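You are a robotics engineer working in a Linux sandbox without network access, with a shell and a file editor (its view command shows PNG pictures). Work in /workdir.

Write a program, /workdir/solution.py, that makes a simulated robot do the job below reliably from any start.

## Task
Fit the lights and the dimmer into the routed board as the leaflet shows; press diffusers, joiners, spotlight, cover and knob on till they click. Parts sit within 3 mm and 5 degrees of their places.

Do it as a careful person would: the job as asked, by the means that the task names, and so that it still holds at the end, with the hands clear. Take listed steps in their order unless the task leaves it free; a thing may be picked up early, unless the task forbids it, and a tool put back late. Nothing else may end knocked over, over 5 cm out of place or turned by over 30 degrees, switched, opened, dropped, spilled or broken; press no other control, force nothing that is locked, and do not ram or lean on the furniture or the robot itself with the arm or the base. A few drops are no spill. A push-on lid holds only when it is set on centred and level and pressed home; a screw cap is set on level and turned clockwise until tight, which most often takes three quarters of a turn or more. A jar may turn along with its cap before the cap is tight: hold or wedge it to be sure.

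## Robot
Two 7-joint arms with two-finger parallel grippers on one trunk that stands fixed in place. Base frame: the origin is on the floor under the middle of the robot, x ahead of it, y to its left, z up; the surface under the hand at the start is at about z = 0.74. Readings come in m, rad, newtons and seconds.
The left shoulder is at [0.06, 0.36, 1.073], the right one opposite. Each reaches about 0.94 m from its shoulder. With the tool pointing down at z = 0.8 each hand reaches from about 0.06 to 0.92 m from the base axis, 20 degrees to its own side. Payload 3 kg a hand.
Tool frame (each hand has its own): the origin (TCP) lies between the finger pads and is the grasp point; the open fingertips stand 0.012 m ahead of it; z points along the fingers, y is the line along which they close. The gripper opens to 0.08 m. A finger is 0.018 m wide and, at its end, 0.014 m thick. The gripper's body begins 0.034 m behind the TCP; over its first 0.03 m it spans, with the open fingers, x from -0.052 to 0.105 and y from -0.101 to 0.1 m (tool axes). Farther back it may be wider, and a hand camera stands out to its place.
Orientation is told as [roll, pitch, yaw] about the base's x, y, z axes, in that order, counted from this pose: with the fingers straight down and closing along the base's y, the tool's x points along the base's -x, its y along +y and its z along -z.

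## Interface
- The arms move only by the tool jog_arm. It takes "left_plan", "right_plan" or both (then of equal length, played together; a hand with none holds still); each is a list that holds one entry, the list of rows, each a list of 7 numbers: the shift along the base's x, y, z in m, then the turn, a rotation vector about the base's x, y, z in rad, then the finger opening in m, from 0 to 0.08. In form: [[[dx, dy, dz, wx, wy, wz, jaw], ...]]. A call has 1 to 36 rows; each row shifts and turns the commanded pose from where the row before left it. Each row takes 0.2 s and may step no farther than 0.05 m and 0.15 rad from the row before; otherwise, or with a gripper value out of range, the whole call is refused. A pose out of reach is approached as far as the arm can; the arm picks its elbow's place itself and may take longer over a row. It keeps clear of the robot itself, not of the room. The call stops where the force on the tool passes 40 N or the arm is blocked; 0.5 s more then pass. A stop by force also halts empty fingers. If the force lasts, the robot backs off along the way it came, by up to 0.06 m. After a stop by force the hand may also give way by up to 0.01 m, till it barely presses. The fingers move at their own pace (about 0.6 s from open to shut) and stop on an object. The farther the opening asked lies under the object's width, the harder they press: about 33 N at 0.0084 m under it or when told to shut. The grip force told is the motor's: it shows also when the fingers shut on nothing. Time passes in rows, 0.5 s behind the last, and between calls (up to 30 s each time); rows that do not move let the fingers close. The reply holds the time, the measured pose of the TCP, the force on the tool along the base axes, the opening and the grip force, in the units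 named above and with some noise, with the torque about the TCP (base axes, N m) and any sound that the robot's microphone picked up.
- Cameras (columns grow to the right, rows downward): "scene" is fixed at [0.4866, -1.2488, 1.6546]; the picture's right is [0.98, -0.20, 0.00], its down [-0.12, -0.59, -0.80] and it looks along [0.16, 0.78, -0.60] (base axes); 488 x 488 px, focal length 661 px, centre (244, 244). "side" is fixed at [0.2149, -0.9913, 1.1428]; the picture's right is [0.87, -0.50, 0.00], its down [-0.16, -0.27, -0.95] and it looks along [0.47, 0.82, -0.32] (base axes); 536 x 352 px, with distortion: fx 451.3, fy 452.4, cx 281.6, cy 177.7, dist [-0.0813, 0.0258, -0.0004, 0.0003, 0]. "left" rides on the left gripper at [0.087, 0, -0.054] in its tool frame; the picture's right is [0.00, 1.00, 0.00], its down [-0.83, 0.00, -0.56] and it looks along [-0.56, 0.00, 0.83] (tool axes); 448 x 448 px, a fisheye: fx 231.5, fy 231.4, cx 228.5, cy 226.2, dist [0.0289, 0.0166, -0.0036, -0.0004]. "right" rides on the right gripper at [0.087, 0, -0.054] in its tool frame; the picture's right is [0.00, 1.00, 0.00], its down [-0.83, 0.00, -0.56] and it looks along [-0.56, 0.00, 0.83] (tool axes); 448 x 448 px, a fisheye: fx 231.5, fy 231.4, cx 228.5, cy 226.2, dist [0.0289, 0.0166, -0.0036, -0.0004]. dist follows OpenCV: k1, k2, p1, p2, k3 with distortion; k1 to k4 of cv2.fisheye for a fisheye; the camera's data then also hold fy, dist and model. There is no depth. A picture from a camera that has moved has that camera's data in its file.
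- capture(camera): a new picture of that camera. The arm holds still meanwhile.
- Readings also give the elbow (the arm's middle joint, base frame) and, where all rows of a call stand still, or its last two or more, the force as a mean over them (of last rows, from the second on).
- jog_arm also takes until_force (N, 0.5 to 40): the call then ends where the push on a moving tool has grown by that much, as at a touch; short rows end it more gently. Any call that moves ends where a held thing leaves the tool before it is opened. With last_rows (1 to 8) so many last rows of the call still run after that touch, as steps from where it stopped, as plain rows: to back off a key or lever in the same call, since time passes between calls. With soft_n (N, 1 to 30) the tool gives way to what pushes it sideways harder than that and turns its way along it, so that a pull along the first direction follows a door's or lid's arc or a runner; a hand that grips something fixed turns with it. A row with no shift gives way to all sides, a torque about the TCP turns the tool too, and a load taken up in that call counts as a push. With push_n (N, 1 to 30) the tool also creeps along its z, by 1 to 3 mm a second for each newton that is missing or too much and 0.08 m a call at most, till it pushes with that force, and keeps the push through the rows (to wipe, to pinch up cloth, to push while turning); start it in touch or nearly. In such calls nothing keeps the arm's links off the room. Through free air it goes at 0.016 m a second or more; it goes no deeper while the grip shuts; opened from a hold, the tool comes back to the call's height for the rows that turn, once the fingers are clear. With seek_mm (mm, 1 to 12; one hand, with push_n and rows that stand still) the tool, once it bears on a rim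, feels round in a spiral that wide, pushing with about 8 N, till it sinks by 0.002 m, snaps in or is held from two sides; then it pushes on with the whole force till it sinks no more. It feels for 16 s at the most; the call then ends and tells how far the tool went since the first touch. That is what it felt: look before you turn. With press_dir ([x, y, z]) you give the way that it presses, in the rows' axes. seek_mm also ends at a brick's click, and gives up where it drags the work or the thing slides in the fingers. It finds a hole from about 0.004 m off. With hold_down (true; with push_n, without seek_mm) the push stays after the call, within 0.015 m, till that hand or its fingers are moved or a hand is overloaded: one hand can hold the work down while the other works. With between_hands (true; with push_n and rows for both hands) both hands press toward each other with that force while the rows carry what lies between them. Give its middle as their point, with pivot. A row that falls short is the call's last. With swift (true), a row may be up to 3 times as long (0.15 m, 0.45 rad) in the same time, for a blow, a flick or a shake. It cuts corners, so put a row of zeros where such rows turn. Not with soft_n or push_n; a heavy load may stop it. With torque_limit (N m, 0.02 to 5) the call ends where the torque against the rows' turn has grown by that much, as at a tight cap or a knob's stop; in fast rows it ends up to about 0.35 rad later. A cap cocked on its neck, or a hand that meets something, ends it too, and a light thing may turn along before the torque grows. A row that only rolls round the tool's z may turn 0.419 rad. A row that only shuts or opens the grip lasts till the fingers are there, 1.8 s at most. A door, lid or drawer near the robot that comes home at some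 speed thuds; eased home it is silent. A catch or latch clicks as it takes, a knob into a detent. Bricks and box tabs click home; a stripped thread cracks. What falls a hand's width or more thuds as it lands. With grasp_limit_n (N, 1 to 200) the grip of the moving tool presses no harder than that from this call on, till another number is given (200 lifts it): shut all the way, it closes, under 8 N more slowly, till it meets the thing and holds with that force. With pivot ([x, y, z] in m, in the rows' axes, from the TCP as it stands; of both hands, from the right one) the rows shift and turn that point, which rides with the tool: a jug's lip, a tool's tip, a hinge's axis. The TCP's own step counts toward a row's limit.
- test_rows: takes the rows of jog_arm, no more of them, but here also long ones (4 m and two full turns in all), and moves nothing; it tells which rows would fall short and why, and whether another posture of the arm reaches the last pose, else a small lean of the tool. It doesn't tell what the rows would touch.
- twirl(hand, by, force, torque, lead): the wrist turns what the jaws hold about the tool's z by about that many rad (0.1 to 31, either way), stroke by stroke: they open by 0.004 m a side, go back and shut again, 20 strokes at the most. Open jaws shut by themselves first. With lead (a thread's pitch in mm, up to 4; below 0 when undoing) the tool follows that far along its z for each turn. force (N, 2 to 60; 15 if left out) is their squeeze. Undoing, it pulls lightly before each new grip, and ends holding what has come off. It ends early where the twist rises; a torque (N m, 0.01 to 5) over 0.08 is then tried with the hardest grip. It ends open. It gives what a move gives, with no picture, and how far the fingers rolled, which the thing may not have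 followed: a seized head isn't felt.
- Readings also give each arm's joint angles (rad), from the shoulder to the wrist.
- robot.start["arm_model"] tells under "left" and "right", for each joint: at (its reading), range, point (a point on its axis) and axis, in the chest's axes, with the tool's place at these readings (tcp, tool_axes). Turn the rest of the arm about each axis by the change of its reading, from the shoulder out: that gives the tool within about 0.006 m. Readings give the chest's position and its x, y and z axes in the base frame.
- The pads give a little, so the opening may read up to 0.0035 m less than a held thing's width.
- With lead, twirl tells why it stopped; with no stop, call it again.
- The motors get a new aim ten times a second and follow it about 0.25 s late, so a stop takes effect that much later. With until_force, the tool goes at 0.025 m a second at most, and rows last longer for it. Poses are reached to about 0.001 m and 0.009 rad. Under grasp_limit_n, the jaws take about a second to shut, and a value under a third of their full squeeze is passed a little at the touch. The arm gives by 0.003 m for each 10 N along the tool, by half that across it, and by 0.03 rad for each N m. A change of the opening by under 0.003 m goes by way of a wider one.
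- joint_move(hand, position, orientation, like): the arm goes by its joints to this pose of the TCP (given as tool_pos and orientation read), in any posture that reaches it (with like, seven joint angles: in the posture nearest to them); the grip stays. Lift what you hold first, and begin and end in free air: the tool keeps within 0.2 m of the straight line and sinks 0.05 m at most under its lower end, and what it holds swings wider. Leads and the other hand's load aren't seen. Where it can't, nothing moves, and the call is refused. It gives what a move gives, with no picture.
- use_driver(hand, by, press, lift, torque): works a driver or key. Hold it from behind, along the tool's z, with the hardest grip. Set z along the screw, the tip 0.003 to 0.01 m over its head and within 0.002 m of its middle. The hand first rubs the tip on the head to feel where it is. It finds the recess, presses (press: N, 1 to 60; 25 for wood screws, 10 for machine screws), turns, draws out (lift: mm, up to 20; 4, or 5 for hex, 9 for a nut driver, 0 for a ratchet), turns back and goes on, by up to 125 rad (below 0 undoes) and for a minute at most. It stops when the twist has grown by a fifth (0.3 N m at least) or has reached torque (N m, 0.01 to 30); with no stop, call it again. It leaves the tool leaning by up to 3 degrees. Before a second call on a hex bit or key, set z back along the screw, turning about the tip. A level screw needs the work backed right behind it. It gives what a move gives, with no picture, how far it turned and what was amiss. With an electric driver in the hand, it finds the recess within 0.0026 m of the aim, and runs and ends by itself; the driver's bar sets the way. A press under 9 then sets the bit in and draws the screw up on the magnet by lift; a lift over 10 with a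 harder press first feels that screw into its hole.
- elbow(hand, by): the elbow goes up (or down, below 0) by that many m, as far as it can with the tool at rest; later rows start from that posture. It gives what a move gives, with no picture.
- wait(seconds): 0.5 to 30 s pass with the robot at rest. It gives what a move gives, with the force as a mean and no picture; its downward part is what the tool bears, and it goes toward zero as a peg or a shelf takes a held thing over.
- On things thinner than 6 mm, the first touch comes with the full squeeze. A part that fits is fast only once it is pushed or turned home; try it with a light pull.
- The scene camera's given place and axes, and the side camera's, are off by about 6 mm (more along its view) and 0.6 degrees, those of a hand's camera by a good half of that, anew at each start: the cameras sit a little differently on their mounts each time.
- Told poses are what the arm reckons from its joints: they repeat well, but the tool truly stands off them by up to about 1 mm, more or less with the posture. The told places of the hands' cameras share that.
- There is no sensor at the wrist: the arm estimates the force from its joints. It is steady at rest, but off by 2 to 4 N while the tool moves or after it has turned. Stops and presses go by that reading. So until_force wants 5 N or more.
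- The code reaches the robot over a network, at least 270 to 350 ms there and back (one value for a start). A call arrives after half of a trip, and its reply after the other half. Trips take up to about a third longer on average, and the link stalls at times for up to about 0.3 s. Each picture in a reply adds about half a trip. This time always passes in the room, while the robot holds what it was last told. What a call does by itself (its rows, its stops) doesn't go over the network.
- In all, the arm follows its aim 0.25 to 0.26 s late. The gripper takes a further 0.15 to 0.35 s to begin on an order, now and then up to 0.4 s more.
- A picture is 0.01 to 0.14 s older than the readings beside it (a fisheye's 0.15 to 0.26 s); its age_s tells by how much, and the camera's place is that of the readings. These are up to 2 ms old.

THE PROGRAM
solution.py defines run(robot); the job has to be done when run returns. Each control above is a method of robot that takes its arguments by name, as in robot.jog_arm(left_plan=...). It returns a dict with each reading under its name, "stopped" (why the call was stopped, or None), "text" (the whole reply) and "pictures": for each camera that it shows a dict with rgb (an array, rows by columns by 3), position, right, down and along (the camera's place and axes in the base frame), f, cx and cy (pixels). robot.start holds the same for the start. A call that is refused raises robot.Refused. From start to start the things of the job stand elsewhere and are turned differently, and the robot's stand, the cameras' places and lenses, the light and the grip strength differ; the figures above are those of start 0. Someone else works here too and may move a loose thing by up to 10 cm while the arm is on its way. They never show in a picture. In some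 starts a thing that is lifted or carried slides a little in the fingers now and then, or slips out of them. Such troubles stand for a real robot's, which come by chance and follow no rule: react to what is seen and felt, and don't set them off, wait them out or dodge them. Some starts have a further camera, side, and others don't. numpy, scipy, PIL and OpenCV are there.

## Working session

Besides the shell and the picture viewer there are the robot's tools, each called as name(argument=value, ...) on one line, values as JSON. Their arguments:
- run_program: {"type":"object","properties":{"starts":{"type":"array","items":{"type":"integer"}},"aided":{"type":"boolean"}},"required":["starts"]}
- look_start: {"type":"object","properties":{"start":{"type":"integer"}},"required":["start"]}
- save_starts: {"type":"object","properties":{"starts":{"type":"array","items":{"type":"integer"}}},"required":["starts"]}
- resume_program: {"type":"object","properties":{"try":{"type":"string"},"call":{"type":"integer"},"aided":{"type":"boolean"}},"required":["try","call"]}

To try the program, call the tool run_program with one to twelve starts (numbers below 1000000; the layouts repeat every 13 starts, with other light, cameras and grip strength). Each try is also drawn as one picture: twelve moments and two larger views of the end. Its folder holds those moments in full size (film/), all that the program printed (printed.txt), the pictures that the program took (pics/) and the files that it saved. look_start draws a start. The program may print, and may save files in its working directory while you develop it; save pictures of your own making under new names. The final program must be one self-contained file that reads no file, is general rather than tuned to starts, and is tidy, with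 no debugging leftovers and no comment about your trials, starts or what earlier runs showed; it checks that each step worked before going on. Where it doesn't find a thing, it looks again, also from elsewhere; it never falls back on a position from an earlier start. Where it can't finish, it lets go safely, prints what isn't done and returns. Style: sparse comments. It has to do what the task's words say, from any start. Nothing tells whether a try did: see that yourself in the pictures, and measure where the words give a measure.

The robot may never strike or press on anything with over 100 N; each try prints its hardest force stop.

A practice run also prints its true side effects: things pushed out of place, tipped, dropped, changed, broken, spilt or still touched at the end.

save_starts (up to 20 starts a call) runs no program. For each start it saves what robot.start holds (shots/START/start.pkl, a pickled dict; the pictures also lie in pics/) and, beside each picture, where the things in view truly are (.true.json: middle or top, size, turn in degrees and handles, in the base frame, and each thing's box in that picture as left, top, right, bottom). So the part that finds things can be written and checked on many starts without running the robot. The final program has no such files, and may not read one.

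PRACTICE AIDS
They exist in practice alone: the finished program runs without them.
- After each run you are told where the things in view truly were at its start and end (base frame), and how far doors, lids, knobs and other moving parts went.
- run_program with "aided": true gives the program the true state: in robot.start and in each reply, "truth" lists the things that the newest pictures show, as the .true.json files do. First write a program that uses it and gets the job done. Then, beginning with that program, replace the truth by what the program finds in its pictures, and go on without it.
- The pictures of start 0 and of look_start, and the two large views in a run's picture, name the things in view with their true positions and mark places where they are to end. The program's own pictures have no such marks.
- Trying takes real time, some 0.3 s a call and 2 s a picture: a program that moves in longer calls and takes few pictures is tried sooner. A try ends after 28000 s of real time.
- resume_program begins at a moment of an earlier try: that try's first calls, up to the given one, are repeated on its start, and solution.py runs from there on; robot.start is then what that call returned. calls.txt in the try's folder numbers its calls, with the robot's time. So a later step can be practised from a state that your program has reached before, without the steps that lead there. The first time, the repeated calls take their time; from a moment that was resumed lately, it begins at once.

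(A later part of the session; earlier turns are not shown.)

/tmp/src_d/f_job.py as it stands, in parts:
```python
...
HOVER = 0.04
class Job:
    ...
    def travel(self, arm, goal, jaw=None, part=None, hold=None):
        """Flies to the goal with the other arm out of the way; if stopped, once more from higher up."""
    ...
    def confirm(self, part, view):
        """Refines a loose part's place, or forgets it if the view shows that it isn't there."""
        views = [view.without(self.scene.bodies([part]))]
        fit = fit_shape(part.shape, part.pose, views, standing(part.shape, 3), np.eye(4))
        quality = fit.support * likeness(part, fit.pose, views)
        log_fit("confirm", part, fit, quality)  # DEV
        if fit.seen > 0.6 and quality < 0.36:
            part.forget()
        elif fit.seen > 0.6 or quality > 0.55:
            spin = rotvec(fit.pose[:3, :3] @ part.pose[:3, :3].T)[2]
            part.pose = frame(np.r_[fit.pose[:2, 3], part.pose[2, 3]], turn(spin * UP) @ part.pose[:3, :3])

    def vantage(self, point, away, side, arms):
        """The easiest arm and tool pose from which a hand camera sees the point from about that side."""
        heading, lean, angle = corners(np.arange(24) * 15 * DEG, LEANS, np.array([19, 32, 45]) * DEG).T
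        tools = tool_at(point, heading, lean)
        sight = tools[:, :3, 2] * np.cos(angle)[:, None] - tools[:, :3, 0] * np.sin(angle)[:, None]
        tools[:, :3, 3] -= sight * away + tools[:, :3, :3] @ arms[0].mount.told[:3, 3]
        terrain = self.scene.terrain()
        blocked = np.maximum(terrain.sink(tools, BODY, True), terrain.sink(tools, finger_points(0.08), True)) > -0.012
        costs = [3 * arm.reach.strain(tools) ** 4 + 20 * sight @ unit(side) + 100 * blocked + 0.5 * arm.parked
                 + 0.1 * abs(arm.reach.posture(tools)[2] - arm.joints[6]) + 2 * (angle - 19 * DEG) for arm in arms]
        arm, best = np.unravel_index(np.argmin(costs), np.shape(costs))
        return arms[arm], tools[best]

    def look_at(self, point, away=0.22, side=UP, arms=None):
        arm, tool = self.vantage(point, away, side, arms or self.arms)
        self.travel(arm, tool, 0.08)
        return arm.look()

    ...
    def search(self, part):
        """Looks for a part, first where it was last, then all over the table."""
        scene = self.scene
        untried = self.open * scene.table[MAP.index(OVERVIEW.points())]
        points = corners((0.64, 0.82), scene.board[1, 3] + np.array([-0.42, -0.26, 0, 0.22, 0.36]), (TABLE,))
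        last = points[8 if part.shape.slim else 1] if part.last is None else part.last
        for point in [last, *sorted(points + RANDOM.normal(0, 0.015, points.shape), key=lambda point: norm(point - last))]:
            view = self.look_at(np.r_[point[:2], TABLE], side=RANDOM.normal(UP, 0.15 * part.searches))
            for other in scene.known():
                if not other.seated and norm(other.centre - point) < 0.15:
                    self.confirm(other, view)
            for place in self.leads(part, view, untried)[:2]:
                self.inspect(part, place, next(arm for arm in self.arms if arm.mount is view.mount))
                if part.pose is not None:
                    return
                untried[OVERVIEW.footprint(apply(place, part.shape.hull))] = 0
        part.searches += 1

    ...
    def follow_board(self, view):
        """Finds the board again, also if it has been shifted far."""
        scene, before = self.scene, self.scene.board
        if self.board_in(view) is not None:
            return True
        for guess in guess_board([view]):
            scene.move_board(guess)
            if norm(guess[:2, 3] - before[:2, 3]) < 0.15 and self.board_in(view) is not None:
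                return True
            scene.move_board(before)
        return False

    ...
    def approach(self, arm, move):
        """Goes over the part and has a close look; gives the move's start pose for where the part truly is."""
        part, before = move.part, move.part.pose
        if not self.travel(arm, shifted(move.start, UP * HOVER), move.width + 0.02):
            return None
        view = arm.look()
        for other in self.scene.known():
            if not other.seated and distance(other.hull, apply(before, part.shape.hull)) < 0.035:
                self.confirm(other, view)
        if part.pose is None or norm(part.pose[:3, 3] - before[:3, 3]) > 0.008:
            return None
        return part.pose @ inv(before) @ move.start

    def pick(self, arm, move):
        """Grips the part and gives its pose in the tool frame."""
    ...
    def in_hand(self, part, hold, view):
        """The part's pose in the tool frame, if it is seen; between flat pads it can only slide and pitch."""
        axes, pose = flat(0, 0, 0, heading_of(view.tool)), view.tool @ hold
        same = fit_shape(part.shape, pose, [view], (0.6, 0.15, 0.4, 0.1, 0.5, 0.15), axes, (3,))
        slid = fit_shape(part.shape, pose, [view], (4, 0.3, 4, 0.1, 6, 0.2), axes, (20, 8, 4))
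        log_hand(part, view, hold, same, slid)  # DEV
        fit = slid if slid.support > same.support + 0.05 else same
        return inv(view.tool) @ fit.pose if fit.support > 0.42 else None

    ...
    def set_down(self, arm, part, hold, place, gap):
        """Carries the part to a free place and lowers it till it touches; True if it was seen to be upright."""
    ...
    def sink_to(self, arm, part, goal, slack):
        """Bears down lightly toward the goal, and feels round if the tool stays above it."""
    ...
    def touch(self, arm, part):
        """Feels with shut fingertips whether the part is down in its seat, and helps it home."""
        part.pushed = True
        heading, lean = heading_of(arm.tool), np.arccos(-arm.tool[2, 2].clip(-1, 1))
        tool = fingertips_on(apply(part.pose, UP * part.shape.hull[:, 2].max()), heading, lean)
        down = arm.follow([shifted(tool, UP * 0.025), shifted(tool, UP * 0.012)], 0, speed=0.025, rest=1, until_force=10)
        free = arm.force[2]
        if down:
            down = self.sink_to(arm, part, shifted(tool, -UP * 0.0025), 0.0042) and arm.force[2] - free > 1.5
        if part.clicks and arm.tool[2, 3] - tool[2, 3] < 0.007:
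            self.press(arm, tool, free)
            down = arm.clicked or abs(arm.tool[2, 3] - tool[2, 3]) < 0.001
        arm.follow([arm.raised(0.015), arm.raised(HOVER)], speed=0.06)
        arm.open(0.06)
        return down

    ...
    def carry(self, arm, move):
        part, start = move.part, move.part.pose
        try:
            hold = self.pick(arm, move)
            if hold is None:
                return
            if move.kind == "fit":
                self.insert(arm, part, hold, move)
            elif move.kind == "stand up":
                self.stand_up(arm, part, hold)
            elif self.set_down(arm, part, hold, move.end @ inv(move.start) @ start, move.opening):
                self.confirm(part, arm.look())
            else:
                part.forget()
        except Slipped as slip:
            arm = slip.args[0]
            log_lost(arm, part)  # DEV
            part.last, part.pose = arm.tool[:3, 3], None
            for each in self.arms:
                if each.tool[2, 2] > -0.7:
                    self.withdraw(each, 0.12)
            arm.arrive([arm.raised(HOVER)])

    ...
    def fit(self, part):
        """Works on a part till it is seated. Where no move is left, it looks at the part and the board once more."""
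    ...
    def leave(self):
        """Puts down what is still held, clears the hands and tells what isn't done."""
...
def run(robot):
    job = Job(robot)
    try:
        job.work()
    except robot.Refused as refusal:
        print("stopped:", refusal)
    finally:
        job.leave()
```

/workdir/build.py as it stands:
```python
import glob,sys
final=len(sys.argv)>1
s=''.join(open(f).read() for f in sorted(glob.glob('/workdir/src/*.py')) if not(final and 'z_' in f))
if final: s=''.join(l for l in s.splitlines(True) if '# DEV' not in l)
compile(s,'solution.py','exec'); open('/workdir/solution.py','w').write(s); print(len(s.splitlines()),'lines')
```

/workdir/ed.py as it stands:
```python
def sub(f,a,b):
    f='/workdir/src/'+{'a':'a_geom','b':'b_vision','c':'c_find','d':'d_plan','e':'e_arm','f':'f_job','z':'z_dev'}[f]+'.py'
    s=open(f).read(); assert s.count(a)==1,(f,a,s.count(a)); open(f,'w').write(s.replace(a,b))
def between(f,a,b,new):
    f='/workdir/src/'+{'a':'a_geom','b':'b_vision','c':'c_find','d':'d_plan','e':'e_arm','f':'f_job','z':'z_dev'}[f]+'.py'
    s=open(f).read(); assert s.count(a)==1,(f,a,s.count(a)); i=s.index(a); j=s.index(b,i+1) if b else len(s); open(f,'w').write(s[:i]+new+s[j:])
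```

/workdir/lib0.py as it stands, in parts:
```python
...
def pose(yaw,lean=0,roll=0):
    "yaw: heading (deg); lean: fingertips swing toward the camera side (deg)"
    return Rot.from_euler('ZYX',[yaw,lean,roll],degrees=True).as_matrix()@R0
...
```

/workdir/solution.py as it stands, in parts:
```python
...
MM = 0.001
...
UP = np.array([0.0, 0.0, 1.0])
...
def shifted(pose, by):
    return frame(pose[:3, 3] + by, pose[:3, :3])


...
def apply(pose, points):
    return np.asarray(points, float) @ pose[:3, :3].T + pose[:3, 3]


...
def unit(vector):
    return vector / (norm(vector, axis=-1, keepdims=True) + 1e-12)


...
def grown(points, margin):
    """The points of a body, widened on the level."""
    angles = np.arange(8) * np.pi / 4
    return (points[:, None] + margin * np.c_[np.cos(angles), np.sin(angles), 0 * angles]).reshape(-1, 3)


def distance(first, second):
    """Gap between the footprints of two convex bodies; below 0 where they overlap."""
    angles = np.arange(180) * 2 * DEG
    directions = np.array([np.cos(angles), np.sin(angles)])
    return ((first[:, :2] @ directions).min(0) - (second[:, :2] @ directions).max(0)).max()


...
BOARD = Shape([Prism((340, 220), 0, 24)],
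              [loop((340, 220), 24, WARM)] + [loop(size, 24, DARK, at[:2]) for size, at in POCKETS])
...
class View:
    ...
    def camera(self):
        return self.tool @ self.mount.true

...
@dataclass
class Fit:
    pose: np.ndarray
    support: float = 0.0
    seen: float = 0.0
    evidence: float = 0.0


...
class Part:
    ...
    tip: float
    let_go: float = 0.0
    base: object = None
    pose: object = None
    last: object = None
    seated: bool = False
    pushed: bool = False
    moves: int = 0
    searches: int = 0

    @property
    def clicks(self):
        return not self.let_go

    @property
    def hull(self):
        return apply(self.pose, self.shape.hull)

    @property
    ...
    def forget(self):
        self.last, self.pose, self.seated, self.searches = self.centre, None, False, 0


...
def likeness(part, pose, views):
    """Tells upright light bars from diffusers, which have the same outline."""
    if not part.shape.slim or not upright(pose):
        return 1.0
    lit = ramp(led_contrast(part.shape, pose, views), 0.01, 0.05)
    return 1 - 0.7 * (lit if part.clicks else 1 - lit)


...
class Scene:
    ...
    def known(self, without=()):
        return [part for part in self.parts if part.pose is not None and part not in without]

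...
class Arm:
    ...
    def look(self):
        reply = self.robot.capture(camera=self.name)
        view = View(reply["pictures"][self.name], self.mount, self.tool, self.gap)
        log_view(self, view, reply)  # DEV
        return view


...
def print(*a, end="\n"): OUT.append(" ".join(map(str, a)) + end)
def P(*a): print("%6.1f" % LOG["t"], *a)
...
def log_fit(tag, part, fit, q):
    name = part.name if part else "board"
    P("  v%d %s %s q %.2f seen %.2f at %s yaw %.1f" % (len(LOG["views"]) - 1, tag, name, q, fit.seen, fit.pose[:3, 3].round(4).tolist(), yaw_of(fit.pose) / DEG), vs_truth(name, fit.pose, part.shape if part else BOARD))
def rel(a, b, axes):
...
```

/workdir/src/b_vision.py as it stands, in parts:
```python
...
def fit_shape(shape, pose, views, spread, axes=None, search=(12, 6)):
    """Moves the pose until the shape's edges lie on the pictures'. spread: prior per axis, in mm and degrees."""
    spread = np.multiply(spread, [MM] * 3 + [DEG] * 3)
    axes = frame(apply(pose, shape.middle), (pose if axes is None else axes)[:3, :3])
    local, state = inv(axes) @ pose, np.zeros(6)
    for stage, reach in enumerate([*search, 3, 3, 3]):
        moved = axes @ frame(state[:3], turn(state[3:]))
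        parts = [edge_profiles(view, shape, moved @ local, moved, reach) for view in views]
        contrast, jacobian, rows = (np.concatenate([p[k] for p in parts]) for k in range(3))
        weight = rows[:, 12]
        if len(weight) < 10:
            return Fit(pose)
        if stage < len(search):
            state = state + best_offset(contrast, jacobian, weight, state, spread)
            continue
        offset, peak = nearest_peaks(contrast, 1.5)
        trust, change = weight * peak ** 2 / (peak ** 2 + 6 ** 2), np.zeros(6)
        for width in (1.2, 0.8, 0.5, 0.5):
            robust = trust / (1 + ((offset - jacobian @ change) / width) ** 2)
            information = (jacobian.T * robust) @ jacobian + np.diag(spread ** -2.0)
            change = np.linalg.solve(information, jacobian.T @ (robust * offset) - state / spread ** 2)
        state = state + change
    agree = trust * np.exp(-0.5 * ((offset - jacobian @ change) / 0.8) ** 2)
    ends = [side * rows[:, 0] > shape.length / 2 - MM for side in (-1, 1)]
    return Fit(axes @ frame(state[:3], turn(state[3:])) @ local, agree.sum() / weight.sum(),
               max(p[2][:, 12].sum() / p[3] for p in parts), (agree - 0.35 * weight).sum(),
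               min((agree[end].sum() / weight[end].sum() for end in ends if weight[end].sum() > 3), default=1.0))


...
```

```bash
cd /workdir && python - <<'E'
from ed import *
sub('b','''    ends = [side * rows[:, 0] > shape.length / 2 - MM for side in (-1, 1)]''','''    ends = [side * rows[:, 0] > shape.length / 2 - MM for side in (-1, 1) if shape.slim]''')
sub('b','''class Fit:
''','''class Fit:
    """support: share of the edges in sight that the pictures bear out; ends: the same for a slim part's worse end."""
''')
sub('c','''    searches: int = 0
''','''    searches: int = 0
    doubts: int = 0
''')
sub('f','''        quality = fit.support * likeness(part, fit.pose, views)
''','''        quality = min(fit.support * likeness(part, fit.pose, views), 1.2 * fit.ends)
''')
sub('f','''        if fit.seen > 0.6 and quality < 0.36:
            part.forget()
''','''        if fit.seen > 0.6 and quality < (0.3 if part.shape.round else 0.42) * 0.7 ** part.doubts:
            part.doubts += 1
            part.forget()
''')
sub('f','''    def vantage(self''','''    def confirm_around(self, body, view):
        """Confirms the loose parts near a body that the view shows from above; False if one of them is gone."""
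        near = [part for part in self.scene.known() if not part.seated and distance(part.hull, body) < 0.1
                and unit(view.camera[:3, 3] - part.centre)[2] > 0.55]
        for part in near:
            self.confirm(part, view)
        return all(part.pose is not None for part in near)

    def undisturbed(self, body, arm):
        """Whether the parts round a place that is taken to be free are still where they were."""
        return self.confirm_around(body, self.look_at(body.mean(0), 0.26, arms=[arm]))

    def vantage(self''')
sub('f','''            for other in scene.known():
                if not other.seated and norm(other.centre - point) < 0.15:
                    self.confirm(other, view)
''','''            self.confirm_around(grown(point[None], 0.03), view)
''')
sub('f','''        view = arm.look()
        for other in self.scene.known():
            if not other.seated and distance(other.hull, apply(before, part.shape.hull)) < 0.035:
                self.confirm(other, view)
        if part.pose is None or norm(part.pose[:3, 3] - before[:3, 3]) > 0.008:
''','''        view = arm.look()
        self.confirm_around(part.hull, view)
        if part.pose is before:
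            self.confirm(part, view)
        if part.pose is None or norm(part.pose[:3, 3] - before[:3, 3]) > 0.008:
''')
sub('f','''        fit = slid if slid.support > same.support + 0.05 else same
''','''        fit = slid if slid.support - same.support + 0.15 * (slid.ends - same.ends) > 0.05 else same
''')
sub('f','''            down = self.sink_to(arm, part, shifted(tool, -UP * 0.0025), 0.0042) and arm.force[2] - free > 1.5
''','''            down = self.sink_to(arm, part, shifted(tool, -UP * 0.003), 0.0047) and arm.tool[2, 3] > tool[2, 3] - 0.0018
''')
sub('f','''        part, start = move.part, move.part.pose
        try:
            hold = self.pick(arm, move)
''','''        part = move.part
        place = move.end @ inv(move.start) @ part.pose if move.kind == "set down" else None
        if place is not None and not self.undisturbed(apply(place, part.shape.hull), arm):
            return
        try:
            hold = self.pick(arm, move)
''')
sub('f','''self.set_down(arm, part, hold, move.end @ inv(move.start) @ start, move.opening)''','''self.set_down(arm, part, hold, place, move.opening)''')
sub('f','''        scene, before = self.scene, self.scene.board
        if not self.travel(arm, shifted(move.start, UP * HOVER), move.width + 0.006):
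            return
''','''        scene, before = self.scene, self.scene.board
        if not (self.undisturbed(apply(move.end @ inv(move.start) @ before, BOARD.hull), arm)
                and self.travel(arm, shifted(move.start, UP * HOVER), move.width + 0.006)):
            return
''')
sub('f','''    except robot.Refused as refusal:
        print("stopped:", refusal)
    finally:
        job.leave()''','''    except Exception as error:
        print("stopped:", repr(error))
    job.leave()''')
sub('z','''P("  v%d %s %s q %.2f seen %.2f at''','''if tag == "confirm" and q > 0.6 and part.moves == 0: return
    P("  v%d %s %s q %.2f seen %.2f at''')
E
grep -n "def approach" -A16 src/f_job.py; python build.py && wc -l solution.py
```

```text
221:    def approach(self, arm, move):
222-        """Goes over the part and has a close look; gives the move's start pose for where the part truly is."""
223-        part, before = move.part, move.part.pose
224-        if not self.travel(arm, shifted(move.start, UP * HOVER), move.width + 0.02):
225-            return None
226-        view = arm.look()
227-        self.confirm_around(part.hull, view)
228-        if part.pose is before:
229-            self.confirm(part, view)
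230-        if part.pose is None or norm(part.pose[:3, 3] - before[:3, 3]) > 0.008:
231-            return None
232-        return part.pose @ inv(before) @ move.start
233-
234-    def pick(self, arm, move):
235-        """Grips the part and gives its pose in the tool frame."""
236-        part, tool = move.part, self.approach(arm, move)
237-        room = -1 if tool is None else self.scene.terrain([part]).room(tool[None], move.width)[0]
2157 lines
2157 solution.py
```

```bash
cd /workdir && python - <<'E'
from ed import *
between('f','    def confirm_around(','    def vantage(','''    def confirm_around(self, body, view, without=()):
        """Confirms the loose parts near a body that the view shows from above; False if one of them is gone."""
        near = [part for part in self.scene.known(without) if not part.seated and distance(part.hull, body) < 0.1
                and unit(view.camera[:3, 3] - part.centre)[2] > 0.55]
        for part in near:
            self.confirm(part, view)
        return all(part.pose is not None for part in near)

    def undisturbed(self, body, move):
        """Whether the parts round the place that a move is to fill are still where they were."""
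        there = apply(move.end @ inv(move.start), body)
        return self.confirm_around(there, self.look_at(there.mean(0), 0.26, arms=[self.arms[move.arm]]), [move.part])

''')
sub('f','''        self.confirm_around(part.hull, view)
        if part.pose is before:
            self.confirm(part, view)
''','''        self.confirm_around(part.hull, view, [part])
        self.confirm(part, view)
''')
sub('f','''        part = move.part
        place = move.end @ inv(move.start) @ part.pose if move.kind == "set down" else None
        if place is not None and not self.undisturbed(apply(place, part.shape.hull), arm):
''','''        part, start = move.part, move.part.pose
        if move.kind == "set down" and not self.undisturbed(part.hull, move):
''')
sub('f','''self.set_down(arm, part, hold, place, move.opening)''','''self.set_down(arm, part, hold, move.end @ inv(move.start) @ start, move.opening)''')
sub('f','''        if not (self.undisturbed(apply(move.end @ inv(move.start) @ before, BOARD.hull), arm)
''','''        if not (self.undisturbed(apply(before, BOARD.hull), move)
''')
E
python build.py && python -c "import solution"
```

```text
2156 lines
```

run_program(starts=[48,49,50,51,52,53,54,55], aided=true)

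```text
start 48: the program ran to its end; ended at 877 s after 396 calls; force stops 0; side effects: none; picture: runs/021_start48/film.png
truly, at the start (base frame, m): routed board middle [0.775, 0.051, 0.752], turned -88.0 degrees; long light bar middle [0.777, 0.266, 0.748], turned 2.0 degrees; medium light bar middle [0.594, 0.391, 0.748], turned -77.0 degrees; short light bar middle [0.597, 0.246, 0.748], turned -103.0 degrees; dimmer module middle [0.612, -0.059, 0.759], turned 24.0 degrees; long diffuser middle [0.768, 0.319, 0.748], turned 6.0 degrees; medium diffuser middle [0.912, 0.391, 0.748], turned -154.0 degrees; short diffuser middle [0.785, 0.448, 0.748], turned -51.0 degrees; round joiner middle [0.595, 0.008, 0.751], turned -103.0 degrees; round joiner middle [0.8, -0.231, 0.751], turned -45.0 degrees; round joiner middle [0.703, -0.36, 0.751], turned -131.0 degrees; round spotlight middle [0.63, -0.251, 0.751], turned -46.0 degrees; dimmer cover middle [0.697, -0.454, 0.747], turned -1.0 degrees; dimmer knob middle [0.905, -0.313, 0.749], turned 118.0 degrees
truly, at the end (base frame, m): routed board middle [0.77, 0.052, 0.752], turned -87.0 degrees; long light bar middle [0.84, 0.056, 0.762], turned 93.0 degrees; medium light bar middle [0.777, -0.072, 0.762], turned -176.0 degrees; short light bar middle [0.781, 0.178, 0.762], turned -177.0 degrees; dimmer module middle [0.707, 0.173, 0.773], turned 93.0 degrees; long diffuser middle [0.84, 0.056, 0.773], turned 93.0 degrees; medium diffuser middle [0.777, -0.072, 0.773], turned -177.0 degrees; short diffuser middle [0.781, 0.178, 0.773], turned 4.0 degrees; round joiner middle [0.833, 0.181, 0.765], turned -84.0 degrees; round joiner middle [0.708, -0.077, 0.765], turned 55.0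 degrees; round joiner middle [0.847, -0.068, 0.765], turned -113.0 degrees; round spotlight middle [0.74, 0.051, 0.766], turned -28.0 degrees; dimmer cover middle [0.707, 0.173, 0.772], turned 3.0 degrees; dimmer knob middle [0.707, 0.173, 0.789], turned 151.0 degrees; black plug middle [0.658, -0.545, 0.747], turned 90.0 degrees; yellow plug middle [0.704, -0.555, 0.747], turned 90.0 degrees
  88.7 LOST dimmer module at [0.644, -0.109, 0.805] real
  88.7    lies [([0.611, -0.056, 0.759], 0)]
 784.2 LOST dimmer knob at [0.828, -0.149, 0.802] real
 784.2    lies [([0.875, -0.239, 0.749], 0)]
all parts fitted

start 49: the program ran to its end; ended at 825 s after 358 calls; force stops 0; side effects: none; picture: runs/021_start49/film.png
truly, at the start (base frame, m): routed board middle [0.759, 0.063, 0.752], turned -89.0 degrees; long light bar middle [0.593, 0.211, 0.748], turned 76.0 degrees; medium light bar middle [0.877, 0.403, 0.748], turned -92.0 degrees; short light bar middle [0.778, 0.29, 0.748], turned -156.0 degrees; dimmer module middle [0.661, -0.193, 0.759], turned 75.0 degrees; long diffuser middle [0.689, 0.359, 0.748], turned -1.0 degrees; medium diffuser middle [0.628, 0.45, 0.748], turned 47.0 degrees; short diffuser middle [0.758, 0.421, 0.748], turned -103.0 degrees; round joiner middle [0.831, -0.195, 0.751], turned -131.0 degrees; round joiner middle [0.604, -0.018, 0.751], turned -170.0 degrees; round joiner middle [0.598, -0.28, 0.751], turned -26.0 degrees; round spotlight middle [0.929, -0.241, 0.751], turned 147.0 degrees; dimmer cover middle [0.602, -0.122, 0.747], turned 92.0 degrees; dimmer knob middle [0.715, -0.347, 0.749], turned 66.0 degrees
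truly, at the end (base frame, m): routed board middle [0.754, 0.064, 0.752], turned -89.0 degrees; long light bar middle [0.825, 0.065, 0.762], turned 91.0 degrees; medium light bar middle [0.757, -0.061, 0.762], turned -178.0 degrees; short light bar middle [0.769, 0.189, 0.762], turned -179.0 degrees; dimmer module middle [0.696, 0.188, 0.773], turned -89.0 degrees; long diffuser middle [0.825, 0.065, 0.773], turned 91.0 degrees; medium diffuser middle [0.757, -0.061, 0.773], turned 2.0 degrees; short diffuser middle [0.769, 0.189, 0.773], turned -179.0 degrees; round joiner middle [0.687, -0.062, 0.765], turned -115.0 degrees; round joiner middle [0.822, 0.191, 0.765], turned -142.0 degrees; round joiner middle [0.827, -0.059, 0.765], turned -10.0 degrees; round spotlight middle [0.724, 0.064, 0.765], turned 133.0 degrees; dimmer cover middle [0.696, 0.188, 0.772], turned -179.0 degrees; dimmer knob middle [0.696, 0.188, 0.789], turned 128.0 degrees; black plug middle [0.658, -0.545, 0.747], turned 90.0 degrees; yellow plug middle [0.704, -0.555, 0.747], turned 90.0 degrees
 366.8 LOST medium diffuser at [0.728, -0.019, 0.802] real
 366.8    lies [([0.705, 0.092, 0.772], 0)]
 610.2 LOST dimmer module at [0.677, 0.189, 0.798] real
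 610.2    lies [([0.675, 0.189, 0.782], 3)]
all parts fitted

start 50: the program ran to its end; ended at 590 s after 272 calls; force stops 0; side effects: none; picture: runs/021_start50/film.png
truly, at the start (base frame, m): routed board middle [0.776, -0.033, 0.752], turned -91.0 degrees; long light bar middle [0.72, 0.182, 0.748], turned 8.0 degrees; medium light bar middle [0.907, 0.225, 0.748], turned 12.0 degrees; short light bar middle [0.921, 0.381, 0.748], turned 177.0 degrees; dimmer module middle [0.621, -0.109, 0.759], turned 92.0 degrees; long diffuser middle [0.808, 0.301, 0.748], turned -167.0 degrees; medium diffuser middle [0.678, 0.414, 0.748], turned -27.0 degrees; short diffuser middle [0.637, 0.271, 0.748], turned -29.0 degrees; round joiner middle [0.89, -0.34, 0.751], turned 102.0 degrees; round joiner middle [0.606, -0.436, 0.751], turned -51.0 degrees; round joiner middle [0.719, -0.266, 0.751], turned -95.0 degrees; round spotlight middle [0.806, -0.255, 0.751], turned -86.0 degrees; dimmer cover middle [0.808, -0.349, 0.747], turned 25.0 degrees; dimmer knob middle [0.655, -0.355, 0.749], turned 119.0 degrees; black plug middle [0.658, -0.595, 0.747], turned 90.0 degrees; red plug middle [0.75, -0.575, 0.747], turned 90.0 degrees
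truly, at the end (base frame, m): routed board middle [0.773, -0.034, 0.752], turned -91.0 degrees; long light bar middle [0.843, -0.035, 0.762], turned -91.0 degrees; medium light bar middle [0.77, -0.158, 0.762], turned -1.0 degrees; short light bar middle [0.792, 0.091, 0.762], turned 179.0 degrees; dimmer module middle [0.718, 0.092, 0.773], turned 89.0 degrees; long diffuser middle [0.843, -0.035, 0.773], turned 89.0 degrees; medium diffuser middle [0.77, -0.158, 0.773], turned 179.0 degrees; short diffuser middle [0.792, 0.091, 0.773], turned -1.0 degrees; round joiner middle [0.701, -0.158, 0.765], turned 102.0 degrees; round joiner middle [0.841, -0.16, 0.765], turned -22.0 degrees; round joiner middle [0.844, 0.09, 0.765], turned -66.0 degrees; round spotlight middle [0.743, -0.033, 0.766], turned -57.0 degrees; dimmer cover middle [0.718, 0.092, 0.772], turned 89.0 degrees; dimmer knob middle [0.718, 0.092, 0.789], turned 164.0 degrees; black plug middle [0.658, -0.595, 0.747], turned 90.0 degrees; yellow plug middle [0.704, -0.605, 0.747], turned 90.0 degrees
all parts fitted

start 51: the program ran to its end; ended at 618 s after 280 calls; force stops 0; side effects: none; picture: runs/021_start51/film.png
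truly, at the start (base frame, m): routed board middle [0.793, 0.068, 0.752], turned -94.0 degrees; long light bar middle [0.772, 0.285, 0.748], turned 4.0 degrees; medium light bar middle [0.862, 0.39, 0.748], turned -175.0 degrees; short light bar middle [0.632, 0.27, 0.748], turned 101.0 degrees; dimmer module middle [0.784, -0.277, 0.759], turned -2.0 degrees; long diffuser middle [0.683, 0.342, 0.748], turned -5.0 degrees; medium diffuser middle [0.724, 0.419, 0.748], turned -33.0 degrees; short diffuser middle [0.633, 0.448, 0.748], turned 72.0 degrees; round joiner middle [0.763, -0.354, 0.751], turned -128.0 degrees; round joiner middle [0.621, -0.429, 0.751], turned -49.0 degrees; round joiner middle [0.75, -0.192, 0.751], turned -109.0 degrees; round spotlight middle [0.595, -0.308, 0.751], turned 2.0 degrees; dimmer cover middle [0.6, -0.147, 0.747], turned 68.0 degrees; dimmer knob middle [0.629, -0.241, 0.749], turned 175.0 degrees
truly, at the end (base frame, m): routed board middle [0.789, 0.067, 0.752], turned -93.0 degrees; long light bar middle [0.859, 0.063, 0.762], turned -93.0 degrees; medium light bar middle [0.783, -0.058, 0.762], turned 177.0 degrees; short light bar middle [0.813, 0.191, 0.762], turned 177.0 degrees; dimmer module middle [0.739, 0.194, 0.773], turned -3.0 degrees; long diffuser middle [0.859, 0.063, 0.773], turned -93.0 degrees; medium diffuser middle [0.783, -0.058, 0.773], turned 177.0 degrees; short diffuser middle [0.813, 0.191, 0.773], turned -3.0 degrees; round joiner middle [0.713, -0.054, 0.765], turned -101.0 degrees; round joiner middle [0.853, -0.061, 0.765], turned -22.0 degrees; round joiner middle [0.866, 0.188, 0.765], turned -37.0 degrees; round spotlight middle [0.76, 0.069, 0.765], turned 29.0 degrees; dimmer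 cover middle [0.739, 0.194, 0.772], turned 87.0 degrees; dimmer knob middle [0.739, 0.194, 0.789], turned -142.0 degrees; black plug middle [0.658, -0.545, 0.747], turned 90.0 degrees; yellow plug middle [0.704, -0.555, 0.747], turned 90.0 degrees
all parts fitted

start 52: the program ran to its end; ended at 575 s after 278 calls; force stops 0; side effects: none; picture: runs/021_start52/film.png
truly, at the start (base frame, m): routed board middle [0.783, -0.09, 0.752], turned 85.0 degrees; long light bar middle [0.759, 0.118, 0.748], turned -1.0 degrees; medium light bar middle [0.736, 0.27, 0.748], turned 32.0 degrees; short light bar middle [0.615, 0.293, 0.748], turned 25.0 degrees; dimmer module middle [0.636, -0.409, 0.759], turned 39.0 degrees; long diffuser middle [0.72, 0.189, 0.748], turned -8.0 degrees; medium diffuser middle [0.904, 0.3, 0.748], turned 32.0 degrees; short diffuser middle [0.606, 0.046, 0.748], turned -173.0 degrees; round joiner middle [0.693, -0.521, 0.751], turned -66.0 degrees; round joiner middle [0.867, -0.308, 0.751], turned -28.0 degrees; round joiner middle [0.815, -0.413, 0.751], turned 2.0 degrees; round spotlight middle [0.726, -0.35, 0.751], turned 83.0 degrees; dimmer cover middle [0.853, -0.484, 0.747], turned -50.0 degrees; dimmer knob middle [0.723, -0.608, 0.749], turned -108.0 degrees
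truly, at the end (base frame, m): routed board middle [0.779, -0.092, 0.752], turned 84.0 degrees; long light bar middle [0.71, -0.085, 0.762], turned 84.0 degrees; medium light bar middle [0.792, 0.032, 0.762], turned -6.0 degrees; short light bar middle [0.749, -0.214, 0.762], turned -6.0 degrees; dimmer module middle [0.823, -0.221, 0.773], turned 84.0 degrees; long diffuser middle [0.71, -0.085, 0.773], turned -96.0 degrees; medium diffuser middle [0.792, 0.032, 0.773], turned -6.0 degrees; short diffuser middle [0.749, -0.214, 0.773], turned 175.0 degrees; round joiner middle [0.697, -0.209, 0.765], turned -41.0 degrees; round joiner middle [0.861, 0.026, 0.765], turned -4.0 degrees; round joiner middle [0.722, 0.04, 0.765], turned 41.0 degrees; round spotlight middle [0.809, -0.095, 0.766], turned 107.0 degrees; dimmer cover middle [0.823, -0.221, 0.772], turned -6.0 degrees; dimmer knob middle [0.823, -0.221, 0.789], turned -84.0 degrees; black plug middle [0.658, -0.695, 0.747], turned 90.0 degrees; yellow plug middle [0.704, -0.705, 0.747], turned 90.0 degrees
all parts fitted

start 53: the program ran to its end; ended at 732 s after 331 calls; force stops 0; side effects: none; picture: runs/021_start53/film.png
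truly, at the start (base frame, m): routed board middle [0.748, -0.036, 0.752], turned -88.0 degrees; long light bar middle [0.676, 0.18, 0.748], turned -2.0 degrees; medium light bar middle [0.909, 0.346, 0.748], turned 42.0 degrees; short light bar middle [0.619, 0.297, 0.748], turned 20.0 degrees; dimmer module middle [0.582, -0.22, 0.759], turned 96.0 degrees; long diffuser middle [0.769, 0.22, 0.748], turned 1.0 degrees; medium diffuser middle [0.745, 0.292, 0.748], turned -36.0 degrees; short diffuser middle [0.677, 0.383, 0.748], turned 163.0 degrees; round joiner middle [0.621, -0.314, 0.751], turned -60.0 degrees; round joiner middle [0.762, -0.284, 0.751], turned 42.0 degrees; round joiner middle [0.768, -0.475, 0.751], turned 56.0 degrees; round spotlight middle [0.616, -0.524, 0.751], turned 45.0 degrees; dimmer cover middle [0.929, -0.284, 0.747], turned -28.0 degrees; dimmer knob middle [0.634, -0.401, 0.749], turned -150.0 degrees
truly, at the end (base frame, m): routed board middle [0.745, -0.037, 0.752], turned -89.0 degrees; long light bar middle [0.814, -0.036, 0.762], turned -89.0 degrees; medium light bar middle [0.747, -0.161, 0.762], turned 1.0 degrees; short light bar middle [0.76, 0.089, 0.762], turned 1.0 degrees; dimmer module middle [0.686, 0.087, 0.773], turned 91.0 degrees; long diffuser middle [0.814, -0.036, 0.773], turned -89.0 degrees; medium diffuser middle [0.747, -0.161, 0.773], turned -179.0 degrees; short diffuser middle [0.76, 0.089, 0.773], turned -179.0 degrees; round joiner middle [0.817, -0.16, 0.765], turned -44.0 degrees; round joiner middle [0.677, -0.163, 0.765], turned -67.0 degrees; round joiner middle [0.813, 0.09, 0.765], turned 117.0 degrees; round spotlight middle [0.715, -0.037, 0.766], turned 80.0 degrees; dimmer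 cover middle [0.686, 0.087, 0.772], turned 1.0 degrees; dimmer knob middle [0.686, 0.087, 0.789], turned -104.0 degrees; black plug middle [0.658, -0.645, 0.747], turned 90.0 degrees; yellow plug middle [0.704, -0.655, 0.747], turned 90.0 degrees
 496.9 LOST spotlight at [0.617, -0.166, 0.813] real
 496.9    lies [([0.616, -0.274, 0.751], 0)]
all parts fitted

start 54: the program ran to its end; ended at 788 s after 341 calls; force stops 0; side effects: none; picture: runs/021_start54/film.png
truly, at the start (base frame, m): routed board middle [0.74, -0.045, 0.752], turned 2.0 degrees; long light bar middle [0.769, 0.179, 0.748], turned 0.0 degrees; medium light bar middle [0.808, 0.285, 0.748], turned 0.0 degrees; short light bar middle [0.796, 0.124, 0.748], turned -10.0 degrees; dimmer module middle [0.665, -0.364, 0.759], turned -87.0 degrees; long diffuser middle [0.786, 0.238, 0.748], turned 1.0 degrees; medium diffuser middle [0.659, 0.304, 0.748], turned -177.0 degrees; short diffuser middle [0.605, 0.207, 0.748], turned 63.0 degrees; round joiner middle [0.935, -0.356, 0.751], turned 8.0 degrees; round joiner middle [0.66, -0.203, 0.751], turned -142.0 degrees; round joiner middle [0.828, -0.454, 0.751], turned -175.0 degrees; round spotlight middle [0.736, -0.21, 0.751], turned 100.0 degrees; dimmer cover middle [0.826, -0.308, 0.747], turned 76.0 degrees; dimmer knob middle [0.896, -0.233, 0.749], turned -21.0 degrees
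truly, at the end (base frame, m): routed board middle [0.737, -0.044, 0.752], turned 2.0 degrees; long light bar middle [0.734, 0.026, 0.762], turned 2.0 degrees; medium light bar middle [0.862, -0.04, 0.762], turned -88.0 degrees; short light bar middle [0.611, -0.031, 0.762], turned 92.0 degrees; dimmer module middle [0.613, -0.104, 0.773], turned -88.0 degrees; long diffuser middle [0.734, 0.026, 0.773], turned -178.0 degrees; medium diffuser middle [0.862, -0.04, 0.773], turned -88.0 degrees; short diffuser middle [0.611, -0.031, 0.773], turned 92.0 degrees; round joiner middle [0.864, -0.11, 0.765], turned -50.0 degrees; round joiner middle [0.609, 0.022, 0.765], turned -125.0 degrees; round joiner middle [0.859, 0.03, 0.765], turned -128.0 degrees; round spotlight middle [0.738, -0.074, 0.765], turned 116.0 degrees; dimmer cover middle [0.613, -0.104, 0.772], turned 92.0 degrees; dimmer knob middle [0.613, -0.104, 0.789], turned -50.0 degrees; black plug middle [0.658, -0.645, 0.747], turned 90.0 degrees; yellow plug middle [0.704, -0.655, 0.747], turned 90.0 degrees
 189.8 LOST short light bar at [0.677, 0.051, 0.803] real
 189.8    lies [([0.767, 0.111, 0.748], 0)]
 268.0 LOST long diffuser at [0.668, 0.024, 0.803] real
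 268.0    lies [([0.706, 0.091, 0.748], 0)]
 438.3 LOST short diffuser at [0.574, 0.047, 0.81] real
 438.3    lies [([0.601, 0.151, 0.748], 0)]
all parts fitted

start 55: the program ran to its end; ended at 1378 s after 558 calls; force stops 0; side effects: none; picture: runs/021_start55/film.png
truly, at the start (base frame, m): routed board middle [0.787, 0.009, 0.752], turned -87.0 degrees; long light bar middle [0.803, 0.247, 0.748], turned 168.0 degrees; medium light bar middle [0.921, 0.4, 0.748], turned 177.0 degrees; short light bar middle [0.63, 0.268, 0.748], turned -162.0 degrees; dimmer module middle [0.763, -0.224, 0.759], turned -8.0 degrees; long diffuser middle [0.632, 0.09, 0.748], turned 85.0 degrees; medium diffuser middle [0.811, 0.344, 0.748], turned 116.0 degrees; short diffuser middle [0.638, 0.337, 0.748], turned 162.0 degrees; round joiner middle [0.593, -0.135, 0.751], turned 38.0 degrees; round joiner middle [0.656, -0.227, 0.751], turned -105.0 degrees; round joiner middle [0.635, -0.385, 0.751], turned 156.0 degrees; round spotlight middle [0.775, -0.33, 0.751], turned -152.0 degrees; dimmer cover middle [0.913, -0.339, 0.747], turned 108.0 degrees; dimmer knob middle [0.66, -0.282, 0.749], turned 126.0 degrees
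truly, at the end (base frame, m): routed board middle [0.785, 0.028, 0.752], turned -86.0 degrees; long light bar middle [0.854, 0.034, 0.762], turned 94.0 degrees; medium light bar middle [0.793, -0.096, 0.762], turned -176.0 degrees; short light bar middle [0.793, 0.154, 0.762], turned -176.0 degrees; dimmer module middle [0.719, 0.149, 0.773], turned 4.0 degrees; long diffuser middle [0.854, 0.034, 0.773], turned 94.0 degrees; medium diffuser middle [0.793, -0.096, 0.773], turned 4.0 degrees; short diffuser middle [0.793, 0.154, 0.773], turned -176.0 degrees; round joiner middle [0.846, 0.158, 0.765], turned 118.0 degrees; round joiner middle [0.863, -0.091, 0.765], turned -101.0 degrees; round joiner middle [0.724, -0.101, 0.765], turned 176.0 degrees; round spotlight middle [0.755, 0.026, 0.765], turned -118.0 degrees; dimmer cover middle [0.719, 0.149, 0.772], turned 94.0 degrees; dimmer knob middle [0.719, 0.149, 0.789], turned 160.0 degrees; black plug middle [0.658, -0.595, 0.747], turned 90.0 degrees; yellow plug middle [0.704, -0.605, 0.747], turned 90.0 degrees
asked; the  ["stopped in row 9 (right hand): the force on the tool changed by as much as was asked; the commanded pose now lies on the row's line, as far along as the tool go"] [0.725, -0.431, 0.771] F [0.6 0.3 0.9]
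 567.2    [right] stopped in row 8 (right hand): the force on the tool changed by as much as was asked; the  ["stopped in row 8 (right hand): the force on the tool changed by as much as was asked; the commanded pose now lies on the row's line, as far along as the tool go"] [0.69, -0.426, 0.771] F [-0.3 -0.2 -0.4]
 973.6 LOST joiner at [0.616, -0.254, 0.809] real
 973.6    lies [([0.718, 0.141, 0.765], 0), ([0.736, -0.108, 0.765], 0), ([0.631, -0.358, 0.751], 0)]
all parts fitted
```

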